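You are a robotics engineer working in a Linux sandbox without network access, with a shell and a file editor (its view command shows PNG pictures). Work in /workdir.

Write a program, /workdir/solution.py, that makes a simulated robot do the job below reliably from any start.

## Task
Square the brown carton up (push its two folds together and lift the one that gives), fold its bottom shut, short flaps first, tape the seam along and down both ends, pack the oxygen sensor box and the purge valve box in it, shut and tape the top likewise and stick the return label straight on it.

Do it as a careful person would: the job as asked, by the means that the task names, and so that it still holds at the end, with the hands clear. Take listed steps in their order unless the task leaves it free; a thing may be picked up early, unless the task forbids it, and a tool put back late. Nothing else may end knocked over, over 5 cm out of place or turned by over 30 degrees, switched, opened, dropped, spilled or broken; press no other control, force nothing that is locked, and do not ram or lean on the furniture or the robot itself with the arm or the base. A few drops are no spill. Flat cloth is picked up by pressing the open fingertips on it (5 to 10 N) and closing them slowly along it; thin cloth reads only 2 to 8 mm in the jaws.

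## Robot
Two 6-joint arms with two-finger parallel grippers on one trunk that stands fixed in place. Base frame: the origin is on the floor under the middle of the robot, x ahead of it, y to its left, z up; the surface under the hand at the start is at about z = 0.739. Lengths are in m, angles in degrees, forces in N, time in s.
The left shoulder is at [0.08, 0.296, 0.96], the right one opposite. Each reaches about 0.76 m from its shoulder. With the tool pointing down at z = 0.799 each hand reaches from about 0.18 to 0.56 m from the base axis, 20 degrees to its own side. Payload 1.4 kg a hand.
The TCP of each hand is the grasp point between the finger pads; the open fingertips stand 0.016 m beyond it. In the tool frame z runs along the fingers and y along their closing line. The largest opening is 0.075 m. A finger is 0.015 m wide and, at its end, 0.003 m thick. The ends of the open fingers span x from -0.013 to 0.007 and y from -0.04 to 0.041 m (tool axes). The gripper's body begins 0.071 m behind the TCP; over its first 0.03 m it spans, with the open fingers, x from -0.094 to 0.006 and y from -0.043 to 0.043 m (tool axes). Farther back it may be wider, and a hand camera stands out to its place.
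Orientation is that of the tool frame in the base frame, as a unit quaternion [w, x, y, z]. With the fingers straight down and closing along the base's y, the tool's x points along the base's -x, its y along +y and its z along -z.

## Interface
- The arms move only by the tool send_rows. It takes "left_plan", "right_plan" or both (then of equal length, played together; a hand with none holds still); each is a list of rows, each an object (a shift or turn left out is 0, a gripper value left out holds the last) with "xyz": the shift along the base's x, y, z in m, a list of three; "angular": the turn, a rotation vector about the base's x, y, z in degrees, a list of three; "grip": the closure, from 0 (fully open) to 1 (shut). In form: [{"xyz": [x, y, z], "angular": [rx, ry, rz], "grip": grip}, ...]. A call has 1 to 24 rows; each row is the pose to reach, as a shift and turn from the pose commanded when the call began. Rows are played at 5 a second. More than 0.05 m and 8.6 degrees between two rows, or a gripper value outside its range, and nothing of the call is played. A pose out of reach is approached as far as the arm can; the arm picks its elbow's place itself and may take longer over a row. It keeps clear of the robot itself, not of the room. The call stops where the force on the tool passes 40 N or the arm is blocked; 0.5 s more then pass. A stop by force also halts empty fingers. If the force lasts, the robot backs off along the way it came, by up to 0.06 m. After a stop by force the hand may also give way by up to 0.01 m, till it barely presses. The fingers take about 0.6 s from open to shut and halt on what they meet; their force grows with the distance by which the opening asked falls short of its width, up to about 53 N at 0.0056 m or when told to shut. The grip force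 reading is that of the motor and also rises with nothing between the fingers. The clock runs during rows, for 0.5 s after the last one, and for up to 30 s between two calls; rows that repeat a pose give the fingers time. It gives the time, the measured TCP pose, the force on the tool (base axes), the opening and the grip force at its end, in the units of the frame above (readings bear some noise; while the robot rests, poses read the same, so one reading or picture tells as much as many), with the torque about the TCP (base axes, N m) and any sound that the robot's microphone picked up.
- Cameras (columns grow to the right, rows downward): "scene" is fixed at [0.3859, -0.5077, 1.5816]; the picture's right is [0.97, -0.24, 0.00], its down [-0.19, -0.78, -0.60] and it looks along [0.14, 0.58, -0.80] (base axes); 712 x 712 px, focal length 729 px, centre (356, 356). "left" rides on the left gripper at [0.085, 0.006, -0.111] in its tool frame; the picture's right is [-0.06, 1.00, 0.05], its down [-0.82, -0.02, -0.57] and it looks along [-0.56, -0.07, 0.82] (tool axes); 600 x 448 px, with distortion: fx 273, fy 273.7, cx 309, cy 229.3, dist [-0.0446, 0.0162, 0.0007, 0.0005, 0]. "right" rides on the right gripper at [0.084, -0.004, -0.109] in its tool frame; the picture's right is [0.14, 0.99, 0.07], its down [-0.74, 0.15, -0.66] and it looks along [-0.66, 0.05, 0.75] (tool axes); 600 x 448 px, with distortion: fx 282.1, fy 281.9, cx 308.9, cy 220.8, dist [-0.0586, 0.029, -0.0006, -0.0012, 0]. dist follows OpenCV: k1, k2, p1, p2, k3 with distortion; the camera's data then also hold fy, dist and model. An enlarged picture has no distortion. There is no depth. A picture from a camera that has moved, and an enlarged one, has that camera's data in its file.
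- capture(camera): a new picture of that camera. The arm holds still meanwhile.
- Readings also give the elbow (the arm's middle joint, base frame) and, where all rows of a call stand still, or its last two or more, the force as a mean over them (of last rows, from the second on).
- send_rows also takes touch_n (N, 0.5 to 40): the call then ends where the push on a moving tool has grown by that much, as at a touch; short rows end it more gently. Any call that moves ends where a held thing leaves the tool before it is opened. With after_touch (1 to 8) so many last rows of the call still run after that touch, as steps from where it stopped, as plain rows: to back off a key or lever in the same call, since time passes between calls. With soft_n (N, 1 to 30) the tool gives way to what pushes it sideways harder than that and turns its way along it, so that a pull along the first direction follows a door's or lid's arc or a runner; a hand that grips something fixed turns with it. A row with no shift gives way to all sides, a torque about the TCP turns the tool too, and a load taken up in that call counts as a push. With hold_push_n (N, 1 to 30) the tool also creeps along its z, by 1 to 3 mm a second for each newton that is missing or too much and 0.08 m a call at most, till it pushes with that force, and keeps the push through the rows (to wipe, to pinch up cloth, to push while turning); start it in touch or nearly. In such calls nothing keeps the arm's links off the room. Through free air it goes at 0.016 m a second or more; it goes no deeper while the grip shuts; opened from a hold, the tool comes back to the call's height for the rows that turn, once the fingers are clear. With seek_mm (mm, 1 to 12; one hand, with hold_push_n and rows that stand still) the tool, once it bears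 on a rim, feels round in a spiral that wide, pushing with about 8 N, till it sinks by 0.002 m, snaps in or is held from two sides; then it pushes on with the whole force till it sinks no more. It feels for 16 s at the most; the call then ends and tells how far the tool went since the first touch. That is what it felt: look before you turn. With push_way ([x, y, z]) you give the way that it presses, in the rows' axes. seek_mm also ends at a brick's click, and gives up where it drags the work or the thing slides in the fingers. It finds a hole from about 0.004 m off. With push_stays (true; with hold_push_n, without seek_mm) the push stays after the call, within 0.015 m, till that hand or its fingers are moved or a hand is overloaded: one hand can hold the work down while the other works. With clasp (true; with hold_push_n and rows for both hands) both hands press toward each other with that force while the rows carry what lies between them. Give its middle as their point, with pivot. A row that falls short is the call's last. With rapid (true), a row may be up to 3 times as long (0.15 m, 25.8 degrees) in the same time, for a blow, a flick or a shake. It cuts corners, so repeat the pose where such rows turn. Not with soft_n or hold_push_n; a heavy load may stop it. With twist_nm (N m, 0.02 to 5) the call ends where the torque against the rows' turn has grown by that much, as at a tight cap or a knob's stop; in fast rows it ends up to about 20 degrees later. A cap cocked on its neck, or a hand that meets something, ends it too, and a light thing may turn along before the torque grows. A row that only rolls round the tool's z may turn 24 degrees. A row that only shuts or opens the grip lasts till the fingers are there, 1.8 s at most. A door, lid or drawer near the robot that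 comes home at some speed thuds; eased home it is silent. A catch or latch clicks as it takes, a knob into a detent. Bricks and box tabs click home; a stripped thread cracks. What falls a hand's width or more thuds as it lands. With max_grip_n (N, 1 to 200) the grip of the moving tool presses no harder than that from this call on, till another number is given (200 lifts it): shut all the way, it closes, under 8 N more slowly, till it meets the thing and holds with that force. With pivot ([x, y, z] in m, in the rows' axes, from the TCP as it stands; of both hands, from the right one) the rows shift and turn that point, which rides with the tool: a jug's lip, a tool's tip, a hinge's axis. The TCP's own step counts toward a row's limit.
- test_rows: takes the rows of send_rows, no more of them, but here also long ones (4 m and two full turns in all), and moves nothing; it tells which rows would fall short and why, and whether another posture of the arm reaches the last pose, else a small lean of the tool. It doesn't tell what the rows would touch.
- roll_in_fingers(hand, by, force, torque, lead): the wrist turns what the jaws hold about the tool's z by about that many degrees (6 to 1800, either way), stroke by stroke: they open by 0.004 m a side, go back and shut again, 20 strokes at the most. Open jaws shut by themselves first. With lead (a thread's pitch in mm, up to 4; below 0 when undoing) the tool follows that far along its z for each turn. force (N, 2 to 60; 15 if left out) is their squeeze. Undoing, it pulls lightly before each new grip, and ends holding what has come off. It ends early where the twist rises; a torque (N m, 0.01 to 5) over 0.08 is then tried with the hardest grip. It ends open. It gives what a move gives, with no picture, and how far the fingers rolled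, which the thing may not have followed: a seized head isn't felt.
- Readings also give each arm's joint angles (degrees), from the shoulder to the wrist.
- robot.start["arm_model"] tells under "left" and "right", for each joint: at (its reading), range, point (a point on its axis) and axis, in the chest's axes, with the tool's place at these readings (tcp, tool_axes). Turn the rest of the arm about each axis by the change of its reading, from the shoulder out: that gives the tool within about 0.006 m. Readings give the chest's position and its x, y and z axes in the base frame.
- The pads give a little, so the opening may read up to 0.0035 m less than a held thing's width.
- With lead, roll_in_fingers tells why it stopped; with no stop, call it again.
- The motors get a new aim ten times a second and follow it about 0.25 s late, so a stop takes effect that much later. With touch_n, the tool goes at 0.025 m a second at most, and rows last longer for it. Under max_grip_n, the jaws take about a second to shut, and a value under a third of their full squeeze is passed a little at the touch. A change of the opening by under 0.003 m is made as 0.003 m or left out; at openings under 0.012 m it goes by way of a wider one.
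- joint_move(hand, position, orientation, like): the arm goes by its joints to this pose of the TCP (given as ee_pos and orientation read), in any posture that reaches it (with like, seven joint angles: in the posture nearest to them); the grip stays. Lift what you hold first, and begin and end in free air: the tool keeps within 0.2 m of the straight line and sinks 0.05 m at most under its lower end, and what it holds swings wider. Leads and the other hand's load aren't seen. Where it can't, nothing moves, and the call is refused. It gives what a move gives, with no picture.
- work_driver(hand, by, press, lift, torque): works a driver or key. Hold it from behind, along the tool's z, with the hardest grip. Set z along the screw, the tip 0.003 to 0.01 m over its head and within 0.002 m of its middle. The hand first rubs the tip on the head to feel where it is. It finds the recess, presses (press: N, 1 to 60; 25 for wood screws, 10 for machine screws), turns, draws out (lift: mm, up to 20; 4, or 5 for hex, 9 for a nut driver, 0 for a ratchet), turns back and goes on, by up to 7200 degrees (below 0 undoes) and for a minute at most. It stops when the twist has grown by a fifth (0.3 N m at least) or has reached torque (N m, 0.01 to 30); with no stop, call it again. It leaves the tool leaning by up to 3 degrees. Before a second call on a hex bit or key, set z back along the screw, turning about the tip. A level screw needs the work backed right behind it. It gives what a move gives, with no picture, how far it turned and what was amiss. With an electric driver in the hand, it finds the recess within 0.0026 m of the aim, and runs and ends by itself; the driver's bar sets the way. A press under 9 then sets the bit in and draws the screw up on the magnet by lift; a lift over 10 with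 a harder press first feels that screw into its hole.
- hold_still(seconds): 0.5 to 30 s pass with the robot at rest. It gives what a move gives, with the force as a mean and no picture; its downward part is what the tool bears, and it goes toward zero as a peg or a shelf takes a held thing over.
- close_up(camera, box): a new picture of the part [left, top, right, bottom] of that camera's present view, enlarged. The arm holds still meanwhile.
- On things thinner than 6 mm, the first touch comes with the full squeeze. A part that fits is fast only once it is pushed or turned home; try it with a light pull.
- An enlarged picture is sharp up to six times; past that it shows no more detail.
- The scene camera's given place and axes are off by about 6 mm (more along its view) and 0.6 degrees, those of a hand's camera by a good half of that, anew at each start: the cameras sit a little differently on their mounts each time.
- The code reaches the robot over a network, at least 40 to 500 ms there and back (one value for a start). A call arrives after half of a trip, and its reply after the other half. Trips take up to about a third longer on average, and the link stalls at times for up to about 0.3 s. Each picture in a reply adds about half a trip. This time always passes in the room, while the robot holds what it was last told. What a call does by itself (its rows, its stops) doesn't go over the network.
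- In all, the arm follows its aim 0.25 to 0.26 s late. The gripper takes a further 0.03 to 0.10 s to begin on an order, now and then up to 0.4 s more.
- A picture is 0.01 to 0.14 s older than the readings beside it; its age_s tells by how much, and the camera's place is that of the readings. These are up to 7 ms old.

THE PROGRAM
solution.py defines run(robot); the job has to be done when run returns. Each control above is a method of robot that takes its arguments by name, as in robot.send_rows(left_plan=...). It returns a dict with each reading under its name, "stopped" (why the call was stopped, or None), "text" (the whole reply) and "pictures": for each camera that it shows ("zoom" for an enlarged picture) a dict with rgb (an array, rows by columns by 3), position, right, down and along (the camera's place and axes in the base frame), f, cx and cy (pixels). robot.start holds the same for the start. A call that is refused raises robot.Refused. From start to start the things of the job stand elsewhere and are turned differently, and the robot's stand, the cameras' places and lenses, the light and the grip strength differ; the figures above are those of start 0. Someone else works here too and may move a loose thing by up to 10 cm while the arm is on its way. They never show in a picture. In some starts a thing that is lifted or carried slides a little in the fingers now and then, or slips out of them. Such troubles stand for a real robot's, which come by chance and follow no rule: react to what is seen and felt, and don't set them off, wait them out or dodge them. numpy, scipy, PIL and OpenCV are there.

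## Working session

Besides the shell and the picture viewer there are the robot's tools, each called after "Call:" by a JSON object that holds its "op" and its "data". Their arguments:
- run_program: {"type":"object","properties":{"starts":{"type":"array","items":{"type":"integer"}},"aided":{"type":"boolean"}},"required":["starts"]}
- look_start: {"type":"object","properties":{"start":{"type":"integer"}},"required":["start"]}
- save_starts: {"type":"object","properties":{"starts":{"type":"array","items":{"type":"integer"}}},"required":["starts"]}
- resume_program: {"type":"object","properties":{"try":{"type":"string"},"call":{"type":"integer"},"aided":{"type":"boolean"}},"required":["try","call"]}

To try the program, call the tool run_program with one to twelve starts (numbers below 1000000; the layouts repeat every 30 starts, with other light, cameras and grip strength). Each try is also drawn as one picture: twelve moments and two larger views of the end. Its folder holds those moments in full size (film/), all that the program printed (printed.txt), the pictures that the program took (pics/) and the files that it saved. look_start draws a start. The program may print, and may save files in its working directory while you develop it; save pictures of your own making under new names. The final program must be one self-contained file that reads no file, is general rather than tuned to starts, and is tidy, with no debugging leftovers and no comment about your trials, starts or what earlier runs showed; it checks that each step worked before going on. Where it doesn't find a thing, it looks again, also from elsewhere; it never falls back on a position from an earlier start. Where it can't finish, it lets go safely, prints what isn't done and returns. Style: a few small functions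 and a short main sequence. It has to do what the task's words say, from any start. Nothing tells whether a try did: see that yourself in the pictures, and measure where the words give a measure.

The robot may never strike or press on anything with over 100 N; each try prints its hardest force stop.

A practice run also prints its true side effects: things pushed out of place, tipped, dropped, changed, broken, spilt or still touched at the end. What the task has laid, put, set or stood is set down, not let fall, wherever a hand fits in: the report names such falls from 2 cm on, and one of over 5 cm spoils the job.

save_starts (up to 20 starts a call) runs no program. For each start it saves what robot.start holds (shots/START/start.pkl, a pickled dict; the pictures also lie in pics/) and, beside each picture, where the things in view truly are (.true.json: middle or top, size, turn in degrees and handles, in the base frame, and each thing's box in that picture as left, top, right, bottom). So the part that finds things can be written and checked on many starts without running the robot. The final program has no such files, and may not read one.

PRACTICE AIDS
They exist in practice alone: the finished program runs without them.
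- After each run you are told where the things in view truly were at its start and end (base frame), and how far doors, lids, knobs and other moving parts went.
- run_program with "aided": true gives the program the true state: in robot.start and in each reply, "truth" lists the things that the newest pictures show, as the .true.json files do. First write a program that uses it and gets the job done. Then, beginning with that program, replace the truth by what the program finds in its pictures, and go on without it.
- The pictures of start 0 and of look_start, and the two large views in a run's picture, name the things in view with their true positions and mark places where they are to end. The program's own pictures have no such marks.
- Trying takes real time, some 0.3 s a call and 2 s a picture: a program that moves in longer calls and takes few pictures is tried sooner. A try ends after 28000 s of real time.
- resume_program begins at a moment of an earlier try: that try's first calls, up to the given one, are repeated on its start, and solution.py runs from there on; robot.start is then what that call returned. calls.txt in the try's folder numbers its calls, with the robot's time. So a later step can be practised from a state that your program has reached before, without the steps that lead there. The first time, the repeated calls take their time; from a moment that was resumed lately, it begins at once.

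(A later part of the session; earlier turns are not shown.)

```bash
cd /workdir && cat src/c_camera.py src/c2_shapes.py src/d_survey.py src/e_fit.py
```

```text
# ------------------------------------------------------------------- cameras

class View:
    """A picture from a hand's camera, with the true place from which it was taken."""

    def __init__(self, arms, hand):
        arm, picture = arms[hand], arms.robot.capture(camera=hand)["pictures"][hand]
        self.hand, self.rgb = hand, np.ascontiguousarray(picture["rgb"], np.uint8)
        self.lens = np.array([[picture["f"], 0, picture["cx"] - 0.5],
                              [0, picture.get("fy", picture["f"]), picture["cy"] - 0.5], [0, 0, 1]])
        self.distortion = np.array(picture.get("dist", np.zeros(5)), float)
        self.mount = arm.mount = inv(arm.read) @ camera_pose(picture)
        self.joints = {name: arms[name].joints() for name in HANDS}
        self.widths = {name: arms[name].width for name in HANDS}
        self.place(arm)
        self.tones = np.log(cv2.GaussianBlur(self.rgb, (0, 0), 0.7).astype(np.float32) + 60)
        self.hidden, self.maps = robot_mask(self, arms), {}

    def coloured(self, colour):
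        if colour not in self.maps:
            self.maps[colour] = colour_map(self, colour)
        return self.maps[colour]

    def place(self, arm):
        self.tool = arm.stand @ tool_pose(self.hand, self.joints[self.hand] + arm.zero)
        self.frame = self.tool @ self.mount @ arm.eye
        self.origin = self.frame[:3, 3]
        return self.frame

    def pixels(self, points):
        """Where points show in the picture; far outside of it for those out of view."""
        seen = apply(inv(self.frame), points)
        depth = np.maximum(seen[..., 2], 0.45 * np.linalg.norm(seen, axis=-1) + 1e-9)
        x, y = seen[..., 0] / depth, seen[..., 1] / depth
        (k1, k2, p1, p2, k3), r = self.distortion, x * x + y * y
        gain = 1 + r * (k1 + r * (k2 + r * k3))
        bent = np.stack([x * gain + 2 * p1 * x * y + p2 * (r + 2 * x * x),
                         y * gain + 2 * p2 * x * y + p1 * (r + 2 * y * y)], axis=-1)
        return np.where(seen[..., 2:] > 0, bent * self.lens[[0, 1], [0, 1]] + self.lens[:2, 2], -1e4)

    def bearings(self, pixels):
        """Unit rays through pixels, in the camera's axes."""
        flat = cv2.undistortPoints(np.asarray(pixels, float).reshape(-1, 1, 2), self.lens, self.distortion)[:, 0]
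        rays = np.c_[flat, np.ones(len(flat))]
        return rays / np.linalg.norm(rays, axis=1, keepdims=True)


def features(view):
    """Bearings and descriptors of the marks in a picture, without those on the gripper."""
    grey = cv2.cvtColor(view.rgb, cv2.COLOR_RGB2GRAY)
    gripper = [(0.006, y, z) for z, half in ((0.02, 0.045), (-0.055, 0.068), (-0.1, 0.068)) for y in (-half, half)]
    free = np.full(grey.shape, 255, np.uint8)
    cv2.fillConvexPoly(free, cv2.convexHull(view.pixels(apply(view.tool, gripper)).astype(np.int32)), 0)
    marks, looks = cv2.SIFT_create(1800, contrastThreshold=0.02).detectAndCompute(grey, free)
    if len(marks) < 2:
        return np.tile(Z, (2, 1)), np.zeros((2, 128), np.float32)
    return view.bearings(np.array([mark.pt for mark in marks]) - 0.25), np.sqrt(looks / looks.sum(1, keepdims=True))


def shared_marks(first, second):
    """The bearings, in either picture, of the marks that both show."""
    likeness = first[1] @ second[1].T
    rows, best, mutual = np.arange(len(likeness)), likeness.argmax(1), likeness.argmax(0)
    gap = 1 - likeness[rows, best]
    likeness[rows, best] = 0
    clear = (gap < 0.6 * (1 - likeness.max(1))) & (mutual[best] == rows)
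    a, b = first[0][clear], second[0][best[clear]]
    if len(a) >= 15:
        agree = cv2.findEssentialMat(a[:, :2] / a[:, 2:], b[:, :2] / b[:, 2:], np.eye(3), cv2.USAC_MAGSAC, 0.999, 0.004)[1]
        if agree is not None and agree.sum() >= 15:
            keep = np.flatnonzero(agree)
            keep = keep[np.linspace(0, len(keep) - 1, min(len(keep), 100)).astype(int)]
            return a[keep], b[keep]
    return a[:0], b[:0]


class Calibration:
    """Finds the errors of the joints' zeros and of the cameras' mounts that make all the views agree."""
    SPREAD = np.tile(vec(0.4, 0.4, 0.4, 2.5, 2, 3, 0.003, 0.003, 0.004, 0.3, 0.3, 0.3), 2)

    def __init__(self, arms, views):
        self.arms, self.views = arms, views
        marks = [features(view) for view in views]
        pairs = [(i, j, *shared_marks(marks[i], marks[j])) for i in range(len(views)) for j in range(i)]
        self.seen_in = [np.concatenate([np.full(len(pair[2]), pair[k]) for pair in pairs]) for k in (0, 1)]
        self.rays = [np.concatenate([pair[k] for pair in pairs]) for k in (2, 3)]
        self.errors = fit(self.misses, np.zeros(24), self.SPREAD, (30, 15, 8, 4, 2, 1, 0.6, 0.6))
        self.adopt(self.errors)
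        for view in views:
            view.hidden = robot_mask(view, arms)

    def adopt(self, errors):
        for arm, error in zip(self.arms.values(), errors.reshape(2, 12)):
            arm.zero, arm.eye = error[:6].copy(), pose(error[6:9], from_turn(error[9:]))
        return np.array([view.place(self.arms[view.hand]) for view in self.views])

    def misses(self, errors):
        frames = self.adopt(errors)
        a, b = (np.einsum("nij,nj->ni", frames[k, :3, :3], ray) for k, ray in zip(self.seen_in, self.rays))
        base = frames[self.seen_in[0], :3, 3] - frames[self.seen_in[1], :3, 3]
        base /= np.linalg.norm(base, axis=1, keepdims=True)
        planes = np.cross(base, a), np.cross(base, b)
        return 275 * np.sum(planes[0] * b, 1) / np.sqrt(np.sum(planes[0] ** 2 + planes[1] ** 2, 1) + 1e-4)

    def level_on(self, rough):
        """Refines the errors on the flat carton, takes its plane for the level and gives its frame."""
        def placed(x):
            return rough @ pose(x[:3], from_turn(x[3:]))

        def shape(x):
            return carton_blocks(placed(x) @ tube_middle(2), 2)

        spread = vec(0.03, 0.03, 0.02, 2, 2, 5)
        x = fit_shape(self.views, shape, np.zeros(6), spread, "brown")[0]
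        edges = [find_edges(view, shape(x), "brown", 3, 0.02) for view in self.views]
        x = fit(lambda x: np.r_[self.misses(x[6:]), edge_misses(self.views, edges, shape(x[:6]))],
                np.zeros(30), np.r_[spread, self.SPREAD], (1.5, 0.8, 0.6, 0.6), np.r_[x, self.errors])
        tilted = placed(x[:6])
        level = pose(tilted[:3, 3], rot(Z, heading(tilted[:3, 0])))
        for arm in self.arms.values():
            arm.stand = level @ inv(tilted)
        self.adopt(x[6:])
        for arm in self.arms.values():
            arm.goal = arm.at()
        return level


# -------------------------------------------------------------------- shapes

BOARD, LONG, SHORT, DEEP, FLAP, SLOT = 0.0035, 0.24, 0.17, 0.101, 0.0865, 0.007
FRONT, RIGHT, BACK, LEFT = range(4)


def tube_middle(opening):
    """The carton's frame, from the outside of its front wall: x along that wall, y away from the working end, z inwards."""
    return pose(BOARD * Z + SHORT / 2 * vec(cosd(opening), 0, sind(opening)))


def wall_frames(opening):
    """The middle of each wall in the carton's frame: x along the wall, y along the tube, z inwards."""
    rise = SHORT * vec(cosd(opening), 0, sind(opening))
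    a, b = (-LONG * X - rise) / 2, (LONG * X - rise) / 2
    creases = (a, b, b + rise, a + rise, a)
    return [pose((creases[k] + creases[k + 1]) / 2, rot(-Y, angle)) @ pose(-BOARD / 2 * Z)
            for k, angle in enumerate((0, opening, 180, 180 + opening))]


def flap_frame(walls, end, side, angle):
    """On a flap's crease: x along it, y as on its wall while it is unfolded, z inwards."""
    return walls[side] @ pose(end * (DEEP / 2 - BOARD * (side % 2)) * Y, rot(X, end * angle))


def carton_blocks(frame, opening, flaps=np.zeros(8)):
    walls, blocks = wall_frames(opening), []
    for side, span in enumerate((LONG, SHORT, LONG, SHORT)):
        blocks.append((frame @ walls[side], vec(span, DEEP, BOARD) / 2))
        for end, angle in ((-1, flaps[side]), (1, flaps[4 + side])):
            blocks.append((frame @ flap_frame(walls, end, side, angle) @ pose(end * FLAP / 2 * Y),
                           vec(span - SLOT, FLAP, BOARD) / 2))
    return blocks


def corners(low, high):
    return np.array([(x, y, z) for x in (low[0], high[0]) for y in (low[1], high[1]) for z in (low[2], high[2])])


def arm_hulls(hand, q, width):
    """The arm as convex pieces, each given by its corners."""
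    frames = link_frames(hand, q)
    sections = ((0.016, -0.007, 0.003), (-0.024, -0.04, 0.011), (-0.056, -0.09, 0.027))
    hand_pieces = [[(x, side * (width / 2 + y), z) for z, back, thick in sections[k:k + 2]
                    for x in (back, 0.007) for y in (0, thick)] for side in (-1, 1) for k in (0, 1)]
    hand_pieces += [corners((-0.094, -0.047, -0.09), (0.007, 0.047, -0.055)),
                    corners((-0.076, -0.032, -0.2), (-0.012, 0.032, -0.09)),
                    corners((-0.02, -0.008, -0.13), (0.08, 0.008, -0.114)),
                    corners((0.072, -0.018, -0.135), (0.104, 0.018, -0.103))]
    return [apply(frames[6], piece) for piece in hand_pieces] + [
        apply(frames[3], corners((-0.035, -0.04, -0.035), (0.108, 0.04, 0.1))),
        apply(frames[2], corners((-0.04, -0.04, 0.0), (0.25, 0.04, 0.095))),
        apply(frames[1], corners((-0.04, -0.045, -0.04), (0.04, 0.045, 0.3)))]


LOOKOUTS = (((-25, 32, 68, 81, 9, 42), (25, 20, 94, 79, 12, 54)),
            ((-45, -22, 131, 25, -18, 99), (13, 8, 53, 80, -35, 106)),
            ((-48, -2, 92, 79, -46, 78), (-36, -2, 134, 29, -52, 51)),
            ((22, -14, 95, 79, 4, 73), (-44, 22, 112, 42, -54, 33)),
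            ((-31, 31, 82, 81, -26, -7), (17, 28, 75, 80, -3, -43)),
            ((3, 8, 133, 11, 51, -89), (20, -12, 72, 80, 50, -101)),
            ((0, 15, 54, 77, 54, -105), (54, -12, 120, 42, 53, -77)),
            ((-25, 0, 100, 80, 0, -10), (-15, 0, 100, 80, 0, 10)))


def look_around(arms):
    views = []
    for postures in LOOKOUTS:
        arms.swing(dict(left=1, right=1), **{hand: tool_pose(hand, vec(*q)) for hand, q in zip(HANDS, postures)})
        views += [View(arms, hand) for hand in HANDS]
    return views


# ------------------------------------------------- fitting shapes to pictures

def colour_map(view, colour):
    """From 0 to 1 for each pixel: how well it has that colour."""
    r, g, b = np.log(cv2.GaussianBlur(view.rgb, (0, 0), 0.8).astype(np.float32) + 6).transpose(2, 0, 1)
    margins = {"brown": (r - b - 0.3, 2 * (g - b - 0.1), 0.75 - r + g, 2 * (r - g + 0.02), r - 3.7),
               "blue": (b - r - 0.75, 2 * (b - g - 0.2)),
               "green": (g - r - 0.55, 2 * (g - b - 0.15)),
               "red": (r - g - 0.7, 0.45 - g + b)}[colour]
    return np.clip(0.5 + 4 * np.min(margins, axis=0), 0, 1)


def robot_mask(view, arms):
    mask = np.zeros(view.rgb.shape[:2], np.uint8)
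    for hand, arm in arms.items():
        for hull in arm_hulls(hand, view.joints[hand] + arm.zero, view.widths[hand])[:5 if hand == view.hand else None]:
            pixels = view.pixels(apply(arm.stand, hull))
            if pixels.min() > -5e3:
                cv2.fillConvexPoly(mask, cv2.convexHull(pixels.astype(np.int32)), 1)
    return cv2.dilate(mask, np.ones((7, 7), np.uint8))


def sample(image, pixels, outside=0):
    x, y = np.asarray(pixels, np.float32).reshape(len(pixels), -1, 2).transpose(2, 0, 1)
    found = cv2.remap(image, x, y, cv2.INTER_LINEAR, borderValue=outside)
    return found.reshape(pixels.shape[:-1] + image.shape[2:])


def first_hits(blocks, origin, rays):
    """How far each ray gets before it meets a block, and which way the face there looks."""
    reach, facing = np.full(len(rays), np.inf), np.zeros((len(rays), 3))
    for T, half in blocks:
        start, along = apply(inv(T), origin), rays @ T[:3, :3] + 1e-12
        enter, leave = (-np.sign(along) * half - start) / along, (np.sign(along) * half - start) / along
        far = enter.max(1)
        hit = (far < leave.min(1)) & (far > 0) & (far < reach)
        reach[hit], facing[hit] = far[hit], T[:3, :3].T[enter.argmax(1)[hit]]
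    return reach, facing


def outline(view, blocks, spacing):
    """Points on the blocks' outlines that the view shows: block, place on it, outward way in the picture, and
    whether something other than the blocks lies behind."""
    found = []
    for k, (T, half) in enumerate(blocks):
        eye = apply(inv(T), view.origin)
        for a, b, c in ((0, 1, 2), (1, 2, 0), (2, 0, 1)):
            count = int(2 * half[a] / spacing)
            for sb, sc in ((1, 1), (1, -1), (-1, 1), (-1, -1)):
                if count and (sb * eye[b] > half[b]) != (sc * eye[c] > half[c]):
                    out = sb * np.eye(3)[b] + sc * np.eye(3)[c]
                    found += [np.r_[k, (out + np.eye(3)[a] * ((2 * i + 1) / count - 1)) * half, T[:3, a], T[:3, :3] @ out]
                              for i in range(count)]
    found = np.array(found)
    index, local, along, out = found[:, 0].astype(int), found[:, 1:4], found[:, 4:7], found[:, 7:]
    sight = on_blocks(blocks, index, local) - view.origin
    across = np.cross(sight, along)
    across *= (np.sign(np.sum(across * out, 1)) * np.linalg.norm(sight, axis=1) / np.linalg.norm(across, axis=1))[:, None]
    (inner, inner_face), (outer, outer_face) = (first_hits(blocks, view.origin, sight + s * across) for s in (-0.003, 0.01))
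    pixels = view.pixels(view.origin + sight)
    normals = view.pixels(view.origin + sight + 0.003 * across) - pixels
    tangents = view.pixels(view.origin + sight + 0.001 * along) - pixels + 1e-9
    sideways = tangents[:, ::-1] * (1, -1) / np.linalg.norm(tangents, axis=1, keepdims=True)
    sideways *= np.sign(np.sum(sideways * normals, 1))[:, None]
    shown = (first_hits(blocks, view.origin, sight)[0] > 0.995) & (outer > 0.97)
    shown &= (outer > 1.05) | (abs(np.sum(inner_face * outer_face, 1)) < 0.9)
    return index[shown], local[shown], pixels[shown], sideways[shown], np.isinf(outer[shown])


def on_blocks(blocks, index, local):
    frames = np.array([T for T, _ in blocks])[index]
    return np.einsum("nij,nj->ni", frames[:, :3, :3], local) + frames[:, :3, 3]


def find_edges(view, blocks, colour, reach, spacing=0.008):
    """Pairs points of the outline with the edges that the picture has within `reach` pixels of them."""
    index, local, pixels, sideways, alone = outline(view, blocks, spacing)
    if not len(index):
        return index, local, pixels, sideways, np.zeros(0, bool)
    steps = np.arange(-reach - 3, reach + 4)
    lines = pixels[:, None] + steps[:, None] * sideways[:, None]
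    tones, own = sample(view.tones, lines), sample(view.coloured(colour), lines)
    hidden = sample(view.hidden, lines, 1) > 0
    change = np.linalg.norm(tones[:, 4:-2] - tones[:, 2:-4], axis=2)
    fitting = own[:, :-6] * np.where(alone[:, None], 1 - own[:, 6:], own[:, 6:]) * ~(hidden[:, :-6] | hidden[:, 6:])
    peaks = np.pad((change[:, 1:-1] >= change[:, :-2]) & (change[:, 1:-1] > change[:, 2:]), ((0, 0), (1, 1)))
    score = peaks * (change > 0.06) * (fitting > 0.3) * np.sqrt(change) * fitting * (1 - 0.5 * abs(steps[3:-3]) / reach)
    rows, best = np.arange(len(index)), np.clip(score.argmax(1), 1, 2 * reach - 1)
    a, b, c = (change[rows, best + k] for k in (-1, 0, 1))
    offset = best - reach + np.clip((a - c) / (2 * (a - 2 * b + c) - 1e-9), -0.5, 0.5)
    seen = ~hidden[:, reach:reach + 7].any(1)
    return index[seen], local[seen], (pixels + offset[:, None] * sideways)[seen], sideways[seen], score[rows, best][seen] > 0


def edge_misses(views, edges, blocks):
    return np.concatenate([np.sum((view.pixels(on_blocks(blocks, index, local)) - at) * way, 1)[found]
                           for view, (index, local, at, way, found) in zip(views, edges)])


def fit_shape(views, shape, start, spread, colour, reaches=(16, 10, 6, 4, 3), spacing=0.008):
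    """Moves the blocks shape(x) onto the edges in the views; gives x and the share of the outline that fits."""
    x = np.array(start, float)
    for reach in reaches:
        edges = [find_edges(view, shape(x), colour, reach, spacing) for view in views]
        x = fit(lambda x: edge_misses(views, edges, shape(x)), start, spread, (reach / 2, reach / 4), x)
    return x, np.sum(abs(edge_misses(views, edges, shape(x))) < 2) / max(1, sum(len(edge[0]) for edge in edges))
```

```bash
cd /workdir && cat src/f_plan.py src/g_bench.py src/h_turn.py
```

```text
# ------------------------------------------------------------------ planning

FINGER_BALLS = ((0, 0.011, 0.003), (0.001, -0.001, 0.005), (-0.013, -0.001, 0.005), (0, -0.015, 0.006), (-0.013, -0.015, 0.006),
                (-0.026, -0.015, 0.006), (-0.002, -0.03, 0.009), (-0.021, -0.03, 0.009), (-0.04, -0.03, 0.009),
                (-0.006, -0.05, 0.014), (-0.035, -0.05, 0.014), (-0.064, -0.05, 0.014))
LINK_BALLS = {6: [(x, y, -0.074, 0.02) for x in (-0.012, -0.044, -0.076) for y in (-0.029, 0, 0.029)]
              + [(-0.044, 0, z, 0.033) for z in (-0.11, -0.14, -0.172)]
              + [(x, 0, -0.122, 0.01) for x in (0, 0.02, 0.04, 0.06)] + [(0.088, 0, -0.119, 0.022)],
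              3: [(0.074, 0, 0.07, 0.038), (0.03, 0, 0.05, 0.035), (0, 0, 0, 0.045)],
              2: [(x, 0, 0.06, 0.04) for x in (0.06, 0.11, 0.16, 0.2)] + [(0, 0, 0, 0.055)],
              1: [(0, 0, z, 0.05) for z in (0.12, 0.2)]}
TRUNK = [(pose((0, 0, 0.88)), vec(0.15, 0.42, 0.04)), (pose((0, 0, 0.45)), vec(0.08, 0.08, 0.45))]


def arm_balls(hand, q, width, held=()):
    """The arm as balls: their middles and radii. The fingers' come first, from their ends on."""
    frames = link_frames(hand, q)
    fingers = [(x, side * (width / 2 + 0.8 * r), z, r) for x, z, r in FINGER_BALLS for side in (-1, 1)]
    groups = [(6, fingers)] + list(LINK_BALLS.items()) + [(6, held)] * (len(held) > 0)
    middles = [np.array(balls)[:, :3] @ np.swapaxes(frames[link][..., :3, :3], -1, -2) + frames[link][..., None, :3, 3]
               for link, balls in groups]
    return np.concatenate(middles, axis=-2), np.concatenate([np.array(balls)[:, 3] for _, balls in groups])


def gaps(middles, radii, blocks, balls=None):
    """How far each ball is from the nearest of the blocks and of the other balls."""
    points = middles.reshape(-1, 3).T.astype(np.float32)
    nearest = np.ones(points.shape[1], np.float32)
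    for T, half in blocks:
        back = inv(T).astype(np.float32)
        out = abs(back[:3, :3] @ points + back[:3, 3:]) - half.astype(np.float32)[:, None]
        nearest = np.minimum(nearest, np.sqrt(np.sum(np.maximum(out, 0) ** 2, 0)) + np.minimum(out.max(0), 0))
    if balls is not None:
        others, sizes = (a[balls[1] > 0.008].astype(np.float32) for a in balls)
        squares = np.sum(others ** 2, 1)[:, None] - 2 * others @ points + np.sum(points ** 2, 0)
        nearest = np.minimum(nearest, np.min(np.sqrt(abs(squares)) - sizes[:, None], 0))
    return nearest.reshape(middles.shape[:-1]) - radii


def risk(hand, T, blocks, balls=None, width=0.0, held=(), touching=6, margin=0.0):
    """0 for poses that are well within reach and clear; 1 where a joint is at its limit or the arm touches."""
    q, spare = solve_joints(hand, T)
    middles, radii = arm_balls(hand, q, width, held)
    lack = np.maximum(0, 1 - (gaps(middles, radii, blocks + TRUNK, balls) - margin) / np.clip(radii, 0.005, 0.022))[..., touching:]
    return np.maximum(0, 1.3 - spare / 10) ** 2 + lack.max(-1) ** 2 + 0.02 * (np.sum(lack ** 2, -1) + (q[..., 5] / 100) ** 2)


def leaning(lean_x, lean_y, roll):
    """Tool axes: fingers down and camera toward the robot, rolled, then the fingers' ends swung along x and y."""
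    return from_turn(vec(lean_y, -lean_x, 0)) @ rot(Z, roll) @ aim(-Z, -X)


def fingertip(point, R):
    return pose(point - R @ FINGER_END, R)


def smoothest(options, costs, turn):
    """One of the orientations for each step, so that their costs and the turns between them add up to the least."""
    total, routes = costs[0], np.arange(len(costs[0]))[:, None]
    for before, now, cost in zip(options, options[1:], costs[1:]):
        sums = total + (3 - now.reshape(-1, 9) @ before.reshape(-1, 9).T) / np.radians(turn) ** 2
        total, routes = cost + sums.min(1), np.c_[routes[sums.argmin(1)], np.arange(len(cost))]
    return [option[k] for option, k in zip(options, routes[total.argmin()])], total.min()


def plan_stroke(hand, points, scenes, wish, turn=60):
    """Poses that lead the shut fingertips along points, clear of the blocks and balls that `scenes` has for each."""
    dice = np.random.default_rng(0)
    options = [leaning(*dice.uniform((-40, -90, -170), (100, 90, 170), (1500, 3)).T)] * len(points)
    for scatter in (16, 10, 6, 3, 0):
        stops = [fingertip(point, option) for point, option in zip(points, options)]
        costs = [risk(hand, T, *scene) + wish(T, k) for k, (T, scene) in enumerate(zip(stops, scenes))]
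        best, cost = smoothest(options, costs, turn)
        nudges = from_turn(np.r_[np.zeros((1, 3)), dice.normal(size=(200, 3)) * scatter])
        options = [nudges @ R for R in best]
    return [fingertip(point, R) for point, R in zip(points, best)], cost


def plan_way(hand, start, goal, blocks, balls, width, held=()):
    """Poses that lead through free air from one pose to another, and the risk of that."""
    a, b = solve_joints(hand, start)[0], solve_joints(hand, goal)[0]
    even = np.linspace(0, 1, int(np.clip(abs(b - a).max() / 4, 10, 26)))[1:-1, None]
    shares = even - 0.08 * np.sin(2 * np.pi * even)

    def way(x):
        return tool_pose(hand, a + shares * (b - a) + np.sin(np.pi * even) * x[..., None, :6] + np.sin(2 * np.pi * even) * x[..., None, 6:])

    def risks(T, margin=0.015):
        return risk(hand, T, blocks, balls, width, held, 0, margin * np.sin(np.pi * even)).max(-1)

    def cost(x):
        T = way(x)
        ends = np.broadcast_to([start[:3, 3], goal[:3, 3]], (len(x), 2, 3))
        strides = length(np.diff(np.concatenate([ends[:, :1], T[..., :3, 3], ends[:, 1:]], 1), axis=1))
        return risks(T) + np.sum((x / 120) ** 2, 1) + 4 * np.sum(strides ** 2, 1)

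    T = way(np.zeros(12))
    if risks(T) > 0.25:
        bound = vec(40, 45, 45, 45, 45, 45, 15, 18, 18, 20, 20, 20)
        T = way(search(cost, -bound, bound, 100, 8)[0])
    return list(T) + [goal], risks(T, 0)


# ------------------------------------------------- what is known of the work

class Carton:
    def __init__(self, frame, opening=2.0, flaps=np.zeros(8)):
        self.frame, self.opening, self.flaps = frame, opening, np.array(flaps, float)

    def blocks(self):
        return carton_blocks(self.frame, self.opening, self.flaps)

    def moved(self, frame):
        return Carton(frame, self.opening, self.flaps)

    def reversed(self):
        """The same carton with its other end as the one to work on."""
        return Carton(self.frame @ turned(X, 180), 180 - self.opening, self.flaps[[6, 5, 4, 7, 2, 1, 0, 3]])

    def face(self):
        """The middle of the working end when it is shut: x along the seam, z outwards."""
        return self.frame @ turned(X, 90) @ pose((DEEP + BOARD) / 2 * Z)

    def folded(self, sides, angle):
        carton = self.moved(self.frame)
        carton.flaps[:4][list(sides)] = angle
        return carton

    def hinge(self, side, angle):
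        return self.frame @ flap_frame(wall_frames(self.opening), -1, side, angle)

    def on_flap(self, side, angle, radius, off=0.0):
        """A point over the outside of a flap at the working end."""
        return apply(self.hinge(side, angle), (0, -radius, -BOARD / 2 - off))

    def balance(self):
        """Its centre of mass, in its own frame."""
        blocks = carton_blocks(np.eye(4), self.opening, self.flaps)
        return np.average([T[:3, 3] for T, _ in blocks], axis=0, weights=[half.prod() for _, half in blocks])

    def lowest(self):
        return min(T[2, 3] - abs(T[2, :3]) @ half for T, half in self.blocks())

    def at_height(self, z):
        return self.moved(shifted(self.frame, (z - self.lowest()) * Z))


class Bench:
    """The table with the things on it, and the arms' ways between them."""

    def __init__(self, arms, level, carton, things):
        self.arms, self.level, self.carton, self.things = arms, level, carton, things

    def blocks(self, carton=None, without=()):
        table = (pose((0.75, -0.2, self.level - 0.05)), vec(0.55, 1, 0.05))
        return [table] + [block for name, block in self.things.items() if name not in without] + (carton or self.carton).blocks()

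    def balls(self, hand, *poses):
        """The arm with what it holds, where it is or at all of these poses."""
        arm = self.arms[hand]
        middles, radii = arm_balls(hand, solve_joints(hand, np.array(poses or [arm.goal]))[0], arm.width, arm.held)
        return middles.reshape(-1, 3), np.tile(radii, len(middles))

    def go(self, hand, T, closure=None):
        arm = self.arms[hand]
        for _ in range(2):
            way, worst = plan_way(hand, arm.goal, T, self.blocks(), self.balls(OTHER[hand]), arm.width, arm.held)
            note("way", hand, worst, 0.6)
            if not self.arms.move(0.22, 40, None if closure is None else {hand: closure}, **{hand: way}):
                return self.arms.settle(hand)
        raise Failed(f"the {hand} arm's way is blocked")

    def withdraw(self, hand):
        """Lets go of what the hand presses on and takes it out of the other one's way."""
        if self.arms[hand].push.any():
            self.arms.move(**{hand: self.arms[hand].goal})
            self.arms.move(**{hand: shifted(self.arms[hand].goal, 0.04 * Z)})
        self.go(hand, tool_pose(hand, vec(20 * SIDE[hand], -10, 100, 70, 0, 0)))

    def look(self, hand, point, side, distance=0.36):
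        """Takes a view of a point, from that side of it as far as the arm can."""
        mount, blocks, other = self.arms[hand].mount, self.blocks(), self.balls(OTHER[hand])
        blocks = [(T, half + 0.02) for T, half in blocks]

        def cost(q):
            T = tool_pose(hand, q)
            sight = point - (T @ mount)[:, :3, 3]
            return risk(hand, T, blocks, other, 0.0, self.arms[hand].held, 0) + 30 * (length(sight) - distance) ** 2 \
                + 8 * (1 - np.sum((T @ mount)[:, :3, :3] @ unit((0, -0.3, 1)) * unit(sight), 1)) + (1 + unit(sight) @ unit(side))

        self.go(hand, tool_pose(hand, search(cost, (-80, -40, 30, -60, -75, -105), (80, 70, 150, 80, 75, 105))[0]))
        return View(self.arms, hand)


# -------------------------------------------------------- turning the carton

def carry_carton(bench, goal):
    """Lifts the carton between two fingertips, so that it swings as it is to stand, and sets it down in that frame."""
    arms, carton = bench.arms, bench.carton
    pin = carton.balance() + 0.058 * goal[2, :3]
    end = carton.moved(goal).at_height(bench.level)
    tilt = wrap(angle_of(*goal[2, 1:3]) - angle_of(*carton.frame[2, 1:3]))
    stages = [carton.moved(carton.frame @ turned(X, share * tilt)).at_height(bench.level) for share in (0, 0.3, 0.6, 1)]
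    start, stop = apply(carton.frame, pin), apply(end.frame, pin)
    heights = [apply(stage.frame, pin)[2] for stage in stages]
    top = max(heights) + 0.015
    points = [vec(*start[:2], z) for z in heights[:3] + [top]] + [vec(*stop[:2], top), stop]
    stages = [stage.moved(shifted(stage.frame, point - apply(stage.frame, pin))) for stage, point in zip(stages + [end, end], points)]
    stages[4:4] = [carton.moved(blend(stages[3].frame, stages[4].frame, share)) for share in (0.25, 0.5, 0.75)]
    scenes = [(bench.blocks(stage),) for stage in stages]
    inward = {hand: [SIDE[hand] * stage.frame[:3, 0] for stage in stages] for hand in HANDS}
    paths = {}
    for hand in HANDS:
        tips = [apply(stage.frame, pin - SIDE[hand] * (LONG / 2 + BOARD + 0.002) * X) for stage in stages]
        paths[hand], cost = plan_stroke(hand, tips, scenes, lambda T, k: 0.15 * (1 - T[:, :3, 2] @ inward[hand][k]), 25)
        note("clasp", hand, cost, 0.4)

    def tips_at(k, gap=0.0):
        return {hand: shifted(paths[hand][k], -gap * inward[hand][k]) for hand in HANDS}

    def squeeze(k):
        return {hand: 8 * inward[hand][k] for hand in HANDS}

    for hand, T in tips_at(0, 0.02).items():
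        bench.go(hand, T, 1)
    arms.move(0.05, **tips_at(0))
    arms.move(push=squeeze(0), **tips_at(0))
    probe("clasped")
    arms.move(0.07, push=squeeze(0), **{hand: path[1:4] for hand, path in paths.items()})
    probe("lifted", stages[3])
    arms.move(0.1, push=squeeze(8), **{hand: path[4:8] for hand, path in paths.items()})
    arms.move(0.05, push=squeeze(8), **tips_at(8))
    arms.move(**tips_at(8))
    arms.move(0.08, **tips_at(8, 0.03))
    bench.carton = end
    probe("carried")


def plan_pinch(bench, goal, hand):
    """Poses that scoop up the edge of the lying tube's upper flap and tip the tube over its far edge onto its end."""
    carton, edge = bench.carton, vec(0, -DEEP / 2 - FLAP, (SHORT + BOARD) / 2)
    end = carton.moved(goal).at_height(bench.level)

    def tipped(base, angle, about):
        stage = base.moved(base.frame @ pose(about, rot(X, angle)) @ pose(-about))
        return stage.at_height(bench.level)

    raised, leant = tipped(carton, -52, edge), tipped(end, 32, -edge)
    stages = [tipped(carton, -SCOOP, edge), raised] \
        + [carton.moved(blend(raised.frame, leant.frame, share)).at_height(bench.level + 0.03) for share in (0, 0.5, 1)] \
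        + [leant, tipped(end, 16, -edge), end]

    def poses(x):
        grasp = fingertip(edge + vec(x[..., 2], 0.028, 0), rot(Z, x[..., 0]) @ aim(Y, X) @ rot(Z, 180 * (x[..., 1] > 0)))
        path = [stage.frame @ grasp for stage in stages]
        return [shifted(path[0], apply(carton.frame, edge) - apply(stages[0].frame, edge))] + path + [path[-1] @ pose(-0.05 / cosd(x[..., :1]) * Z)]

    def cost(x):
        return sum(risk(hand, T, blocks, None, 0.03, (), 24) for T, blocks in zip(poses(x), scenes)) + (x[:, 0] / 150) ** 2 + (x[:, 2] / 0.06) ** 2

    scenes = [bench.blocks(stage) for stage in [carton] + stages + [end]]
    x, worst = search(cost, (-65, -1, -0.03), (65, 1, 0.03), 80, 5)
    note("pinch %s" % x.round(1), hand, worst)
    return worst, hand, poses(x)


SCOOP = 18.0


def stand_on_end(bench, goal):
    arms, carton = bench.arms, bench.carton
    _, hand, path = min(plan_pinch(bench, goal, hand) for hand in HANDS)
    slope = carton.frame[:3, :3] @ rot(X, -SCOOP)
    ready = shifted(path[0], 0.014 * slope[:, 2])
    bench.go(hand, shifted(ready, -0.05 * slope[:, 1]), 0.35)
    probe("ready")
    arms.move(0.08, **{hand: [ready, shifted(ready, 0.025 * Z)]})
    probe("scooped")
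    arms.move(0.08, grips={hand: 1}, **{hand: shifted(path[0], 0.06 * Z)})
    probe("pinched")
    arms.move(0.1, 30, **{hand: path[1:6]})
    probe("turn", carton.moved(goal).at_height(bench.level))
    arms.move(0.08, 25, **{hand: path[6:-1]})
    arms.grip(hand, 0.6)
    arms.move(**{hand: path[-1]})
    bench.carton = carton.moved(goal).at_height(bench.level)
    probe("stood")
```

```bash
cd /workdir && cat src/i_flaps.py src/j_tape.py src/k_pack.py
```

```text
# --------------------------------------------------------- folding the flaps

PUSH_RADIUS, PUSH_OFF = 0.066, 0.005


class Fold:
    """One hand's way over the outside of a flap, clear of the other hand's fold or else within its own half."""

    def __init__(self, bench, hand, side, last, torque, beside=None, ending=None):
        self.hand, self.side, self.torque = hand, side, torque
        self.carton, self.angles = Carton(bench.carton.frame, 90, bench.carton.flaps), np.linspace(0, last, round(last / 18) + 1)
        outward = -self.carton.hinge(side, 0)[:3, 2]

        def wish(T, k):
            middles, radii = arm_balls(hand, solve_joints(hand, T)[0], 0.0)
            own_half = np.min(((middles - self.carton.frame[:3, 3]) @ outward - radii)[..., :41], -1)
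            return np.maximum(0, 0.6 - own_half / 0.015) ** 2 + (ending(T) if ending and self.angles[k] == last else 0)

        scenes = [(bench.blocks(self.carton.folded((side, side - 2), angle)),
                   beside and bench.balls(beside.hand, beside.place(angle), beside.place(max(angle, 82)))) for angle in self.angles]
        self.path, cost = plan_stroke(hand, [self.carton.on_flap(side, a, PUSH_RADIUS, PUSH_OFF) for a in self.angles], scenes, wish)
        note("fold", hand, cost, 0.6)

    def place(self, angle, radius=PUSH_RADIUS, off=PUSH_OFF):
        step = np.clip(angle / self.angles[1], 0, len(self.path) - 1.001)
        lean = blend(self.path[int(step)], self.path[int(step) + 1], step % 1)[:3, :3]
        return fingertip(self.carton.on_flap(self.side, angle, radius, off), lean)

    def approach(self, bench):
        bench.go(self.hand, self.place(0, FLAP + 0.02, 0.035), 1)
        bench.arms.move(0.1, **{self.hand: self.place(0, off=0.03)})

    def push(self, angle, radius=PUSH_RADIUS):
        return min(1, angle / 14) * self.torque / radius * self.carton.hinge(self.side, angle - 4)[:3, 2]


def bend(arms, folds, first, last, radius=PUSH_RADIUS, down=0.0, against=1.0):
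    """Leads fingertips round their creases, making up for what the arms give; a hand with no flap bears against the push."""
    angles = np.r_[first + 4, np.linspace(first + 8, last, int((last - first) / 9))]
    lead = {hand: apply(arm.goal, FINGER_END) - arm.tip() for hand, arm in arms.items()}
    places = {hand: shifted(arm.goal, -lead[hand]) for hand, arm in arms.items()}
    for angle, now in zip(angles, np.interp(angles, (last - 40, last), (PUSH_RADIUS, radius))):
        places.update({fold.hand: fold.place(angle, now) for fold in folds})
        pushes = {fold.hand: fold.push(angle, now) for fold in folds}
        bearing = {hand: -against * pushes[OTHER[hand]] * (1, 1, 0) - down * Z for hand in HANDS if hand not in pushes}
        for _ in range(5):
            arms.move(0.06, push=pushes | bearing, **{hand: shifted(T, lead[hand]) for hand, T in places.items()})
            misses = {hand: (apply(T, FINGER_END) - arms[hand].tip()) * (1, 1, hand in pushes) for hand, T in places.items()}
            for hand, miss in misses.items():
                lead[hand] += 0.6 * miss
            note("bend %.0f %s %s" % (angle, *(np.ravel([1000 * m[h] for h in HANDS]).astype(int) for m in (misses, lead))), "", 0)
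            if max(length(miss) for miss in misses.values()) < 0.008:
                break
        if max(length(shift) for shift in lead.values()) > 0.045:
            raise Failed("a flap did not fold")


def plan_brace(bench, fold, tilt, beside):
    """Poses that pinch a flap from above, square the carton by it and tilt it in, which keeps the carton square."""
    square = fold.carton.folded([fold.side], tilt)

    def poses(x):
        grasp = fingertip(-0.06 * Y, aim(x[..., :1] * X + Y, np.sign(x[..., 1:]) * X))
        return [carton.hinge(fold.side, angle) @ shifted(grasp, -off * Y)
                for carton, angle, off in ((bench.carton, 0, 0.05), (bench.carton, 0, 0), (square, tilt, 0), (square, tilt / 2, 0.05))]

    def cost(x):
        return x[:, 0] ** 2 + sum(risk(fold.hand, T, *scene, 0.03, (), 12) for T, scene in zip(poses(x), scenes))

    scenes = [(bench.blocks(), None)] * 2 + [(bench.blocks(square), beside), ([], beside)]
    x, worst = search(cost, (-1.2, -1), (1.2, 1), 40, 3)
    note("brace %s" % x, fold.hand, worst, 0.5)
    return poses(x)


def fold_braced(bench, first, second, target, radius, down, tilt):
    """Folds the first flap while the other hand holds the carton by the second one, then the second one."""
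    arms, one, two = bench.arms, first.hand, second.hand
    brace = plan_brace(bench, second, tilt, bench.balls(one, first.place(target, radius)))
    first.approach(bench)
    bench.go(two, brace[0], 0.55)
    arms.move(0.1, **{two: brace[1]})
    print("pinch", arms.grip(two, 1))
    arms.move(0.05, 25, push={two: -2 * Z}, **{two: brace[2]})
    probe("braced")
    arms.move(0.06, **{one: first.place(0)})
    bend(arms, [first], 0, target, radius, down=2)
    probe("first")
    arms.move(push={one: first.push(target, radius) * down}, **{hand: arms[hand].goal for hand in HANDS})
    arms.grip(two, 0.5)
    arms.move(**{two: brace[3]})
    bench.carton = first.carton.folded([first.side], target).folded([second.side], 0.4 * tilt)
    second.approach(bench)
    arms.move(0.06, **{two: second.place(0.4 * tilt)})
    bend(arms, [second], 0.4 * tilt, target, down=down * first.torque / radius, against=0.6)
    probe("second")


def fold_short_flaps(bench):
    """Bends them all the way in, so that they spring back to level."""
    arms = bench.arms
    arms.grip("left", 1)
    left = Fold(bench, "left", LEFT, 170, 0.27)
    right = Fold(bench, "right", RIGHT, 170, 0.27, left)
    fold_braced(bench, left, right, 82, 0.038, 1, 32)
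    arms.move(0.05, push=dict(left=left.push(85)), left=[left.place(60), left.place(82)])
    bend(arms, [left, right], 85, 163)
    probe("bent")
    arms.move(0.03, push={fold.hand: 1.4 * fold.push(172) for fold in (left, right)},
              **{fold.hand: [fold.place(175)] * 3 for fold in (left, right)})
    probe("spread %.4f" % length(arms["left"].tip() - arms["right"].tip()))
    arms.move(0.1, **{fold.hand: [fold.place(angle) for angle in (150, 125, 100, 70, 40)] for fold in (left, right)})
    bench.carton = bench.carton.folded((LEFT, RIGHT), 90)
    probe("short")


def fold_long_flaps(bench):
    """Folds them and leaves the left hand on them, a finger on either side of the seam."""
    arms, face = bench.arms, bench.carton.face()

    def hold(across, tilt):
        return face @ fingertip(vec(0, across, PUSH_OFF), rot(X, -tilt) @ aim(X - Z, -X))

    left = Fold(bench, "left", BACK, 90, 0.45, None, lambda T: np.sum((T - hold(0.02, 20))[:, :3, :3] ** 2, (1, 2)))
    holding = arm_balls("left", solve_joints("left", hold(0, 0))[0], 0.03)
    right = Fold(bench, "right", FRONT, 90, 0.45, left, lambda T: risk("right", T, [], holding))
    fold_braced(bench, right, left, 90, PUSH_RADIUS, 2, 0)
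    force = left.torque / PUSH_RADIUS
    bench.carton = bench.carton.folded(range(4), 90)
    arms.move(0.03, push=dict(left=-force * Z), left=hold(0.016, 8))
    arms.move(0.08, push=dict(left=-force * Z), grips=dict(left=0.6), left=hold(0, 8))
    arms.move(0.02, 15, push=dict(left=-1.7 * force * Z), left=hold(0, 0), right=right.place(90))
    arms.move(right=right.place(90) @ pose(-0.06 * Z))
    probe("held")


# -------------------------------------------------------------------- taping

ROLLER, ROLLER_RADIUS = vec(0.1425, -0.051, 0), 0.012
GUN_BALLS = np.array([(0.04 + 0.026 * cosd(a), 0.009 + 0.026 * sind(a), 0, 0.032) for a in range(0, 360, 60)]
                     + [(x, -0.0175, 0, 0.02) for x in (-0.135, -0.1, -0.065)]
                     + [(0.105, -0.03, 0, 0.028), (0.1425, -0.051, 0.014, 0.013), (0.1425, -0.051, -0.014, 0.013)])


def gun_grasp(camera_way):
    """The hand's pose on the gun's handle, with its camera toward the roller (1) or away from it (-1)."""
    return fingertip(vec(-0.04 + 0.008 * camera_way, -0.0175, -0.016), aim(vec(0.35 - 0.25 * camera_way, 0, -1), camera_way * X))


def take_gun(bench, camera_way):
    arms, grasp = bench.arms, gun_grasp(camera_way)
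    bench.go("right", shifted(bench.gun @ grasp, 0.07 * Z), 0.3)
    arms.move(0.08, right=bench.gun @ grasp)
    print("gun width", arms.grip("right", 1))
    arms["right"].carry(4.4, apply(inv(grasp), 0.02 * X), apply(inv(grasp), ROLLER),
                        np.c_[apply(inv(grasp), GUN_BALLS[:, :3]), GUN_BALLS[:, 3]])
    bench.things.pop("gun", None)
    arms.move(0.1, right=shifted(bench.gun @ grasp, 0.06 * Z))
    return grasp


def put_gun(bench, grasp, place):
    arms = bench.arms
    bench.go("right", shifted(place @ grasp, 0.05 * Z))
    arms.move(0.06, right=place @ grasp)
    arms["right"].carry()
    arms.move(right=place @ grasp)
    arms.grip("right", 0.3)
    arms.move(right=shifted(place @ grasp, 0.08 * Z))
    bench.gun, bench.things["gun"] = place, (place, vec(0.154, 0.063, 0.029))


def hold_beside_seam(bench, strokes):
    """Presses the carton down with the left hand, out of the way of the right one at these poses."""
    arms, face = bench.arms, bench.carton.face()
    blocks, passing = bench.blocks(), bench.balls("right", *strokes)

    def hold(x):
        return fingertip(apply(face, vec(x[..., 0], x[..., 1], 0.002)), leaning(*x[..., 2:].T))

    x, cost = search(lambda x: risk("left", hold(x), blocks, passing) + 0.3 * hold(x)[:, 2, 2],
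                     (-0.085, 0.05, -40, -70, -120), (0, 0.065, 50, 0, 60))
    note("beside %s" % x, "left", cost + 0.3)
    arms.move(left=arms["left"].goal)
    arms.move(grips=dict(left=1), left=arms["left"].goal @ pose(-0.03 * Z))
    bench.go("left", shifted(hold(x), 0.02 * Z))
    arms.move(0.05, left=hold(x))
    press(arms, "left", -12 * Z)


def press(arms, hand, force):
    arms.move(push={hand: force}, **{hand: [arms[hand].goal] * 3})


def tape_seam(bench, grasp):
    arms, face, end = bench.arms, bench.carton.face(), LONG / 2 + BOARD + ROLLER_RADIUS

    def gun(along, up, raised):
        return face @ pose((along, 0, up), rot(X, 90) @ rot(Z, -raised)) @ pose(-ROLLER) @ grasp

    def roll(push_along, push_up, *places):
        arms.move(0.05, push=dict(right=face[:3, :3] @ (push_along, 0, push_up)),
                  right=[gun(*place) for place in places] or [arms["right"].goal] * 2)
        probe_tape()

    bench.go("right", gun(end + 0.02, -0.06, 100))
    roll(0, 0, (end, -0.06, 100))
    roll(-5, 0)
    roll(-5, 0.6, (end, -0.008, 100))
    roll(-1, 0.3)
    roll(-0.3, 0, (end - 0.002, 0.004, 95), (end - 0.012, 0.014, 90), (end - 0.024, 0.014, 85))
    roll(0, -6)
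    roll(-0.5, -6, (0.06, ROLLER_RADIUS, 80))
    rest = ((0, ROLLER_RADIUS, 80), (0.024 - end, ROLLER_RADIUS, 75), (-end, -0.012, 35), (-end, -0.054, 40), (-end, -0.056, 58))
    hold_beside_seam(bench, [gun(*place) for place in rest])
    roll(-0.5, -6, *rest[:2])
    roll(0, -0.5)
    roll(0, 0, (0.01 - end, ROLLER_RADIUS, 55), (-0.002 - end, 0.002, 40), rest[2])
    roll(5, 0)
    roll(5, -0.5, rest[3])
    roll(3, 0, rest[4])
    roll(0, 0, (-end - 0.025, -0.055, 50))
    bench.withdraw("left")
    roll(0, 0, (-end - 0.03, 0.04, 50))


# -------------------------------------------------------------------- packing

def box_balls(half, grasp):
    r = half[2] / 2
    middles = [(x, y * (half[1] - r), z * r) for x in np.linspace(r - half[0], half[0] - r, 5) for y in (-1, 1) for z in (-1, 1)]
    return np.c_[apply(inv(grasp), middles), np.full(len(middles), r)]


def plan_box_grasp(bench, name, place):
    """A grasp of a box that suits both where it is and where it is to go: cost, grasp and the hand's two poses."""
    frame, half = bench.things[name]
    blocks = bench.blocks(without=[name])

    def poses(x):
        offset, tilt, lean, first, second = x.T
        grasp = fingertip(vec(offset * (half[0] - 0.02), 0, half[2] - 0.022), rot(Y, tilt) @ aim(-Z, X))
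        return grasp, frame @ turned(Z, 180 * (first > 0)) @ turned(X, lean) @ grasp, place @ turned(Z, 180 * (second > 0)) @ grasp

    def cost(x):
        return sum(risk("left", shifted(T, up * Z), blocks, None, 2 * half[1] + spare, (), 0)
                   for T, spare in zip(poses(x)[1:], (0.02, 0.008)) for up in (0, 0.03)) + (x[:, 2] / 12) ** 2 + 0.2 * x[:, 0] ** 2

    x, worst = search(cost, (-1, -35, -18, -1, -1), (1, 35, 18, 1, 1), 200)
    note("box grasp %s" % x.round(1), name, worst)
    return worst, *poses(x)


def plan_rise(bench, hand, T, height, width, held=()):
    """Poses that lift the hand out of a narrow place, leaning as the arm's reach asks."""
    blocks, shares = bench.blocks(), np.linspace(0, 1, 7)

    def poses(x):
        return [fingertip(apply(T, FINGER_END) + vec(s * x[..., 0], s * x[..., 1], 0.025 + s * (height - 0.025)),
                          from_turn(s * x[..., 2:]) @ T[:3, :3]) for s in shares]

    def cost(x):
        return sum(risk(hand, stop, blocks, None, width, held, 0) for stop in poses(x)[1:]) + 0.3 * np.sum((x / bound) ** 2, 1)

    bound = vec(0.08, 0.08, 45, 45, 45)
    x, worst = search(cost, -bound, bound, 120, 6)
    note("rise %s" % x.round(2), hand, worst)
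    return poses(x)


def move_box(bench, name, place, height):
    """Takes a box and sets it down at a place, coming from that height over it."""
    arms, half = bench.arms, bench.things[name][1]
    _, grasp, pick, put = plan_box_grasp(bench, name, place)
    bench.go("left", shifted(pick, 0.045 * Z), 0)
    arms.move(0.08, left=pick)
    print("box width", arms.grip("left", 1, max_grip_n=14), half)
    arms["left"].carry(1.2, inv(grasp)[:3, 3], balls=box_balls(half, grasp))
    del bench.things[name]
    arms.move(0.08, left=shifted(pick, 0.04 * Z))
    rise = plan_rise(bench, "left", put, height, 2 * half[1] + 0.008, arms["left"].held)
    bench.go("left", rise[-1])
    probe("over")
    arms.move(0.09, 25, left=rise[-2::-1])
    arms.move(0.04, left=put)
    probe("down")
    arms["left"].carry()
    arms.grip("left", 1 - (2 * half[1] + 0.008) / 0.075, max_grip_n=200)
    arms.move(0.12, left=rise)
    bench.things[name] = (place, half)


def pack(bench):
    """Stacks the boxes crosswise in the middle, where the short flaps can swing past them."""
    floor = bench.carton.face() @ pose((BOARD - DEEP) * Z)
    for name in ("green", "blue"):
        thickness = 2 * bench.things[name][1][2]
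        move_box(bench, name, floor @ pose(thickness / 2 * Z), bench.level + DEEP + FLAP + 0.025 - floor[2, 3])
        floor = floor @ pose(thickness * Z, rot(Z, 90))
```

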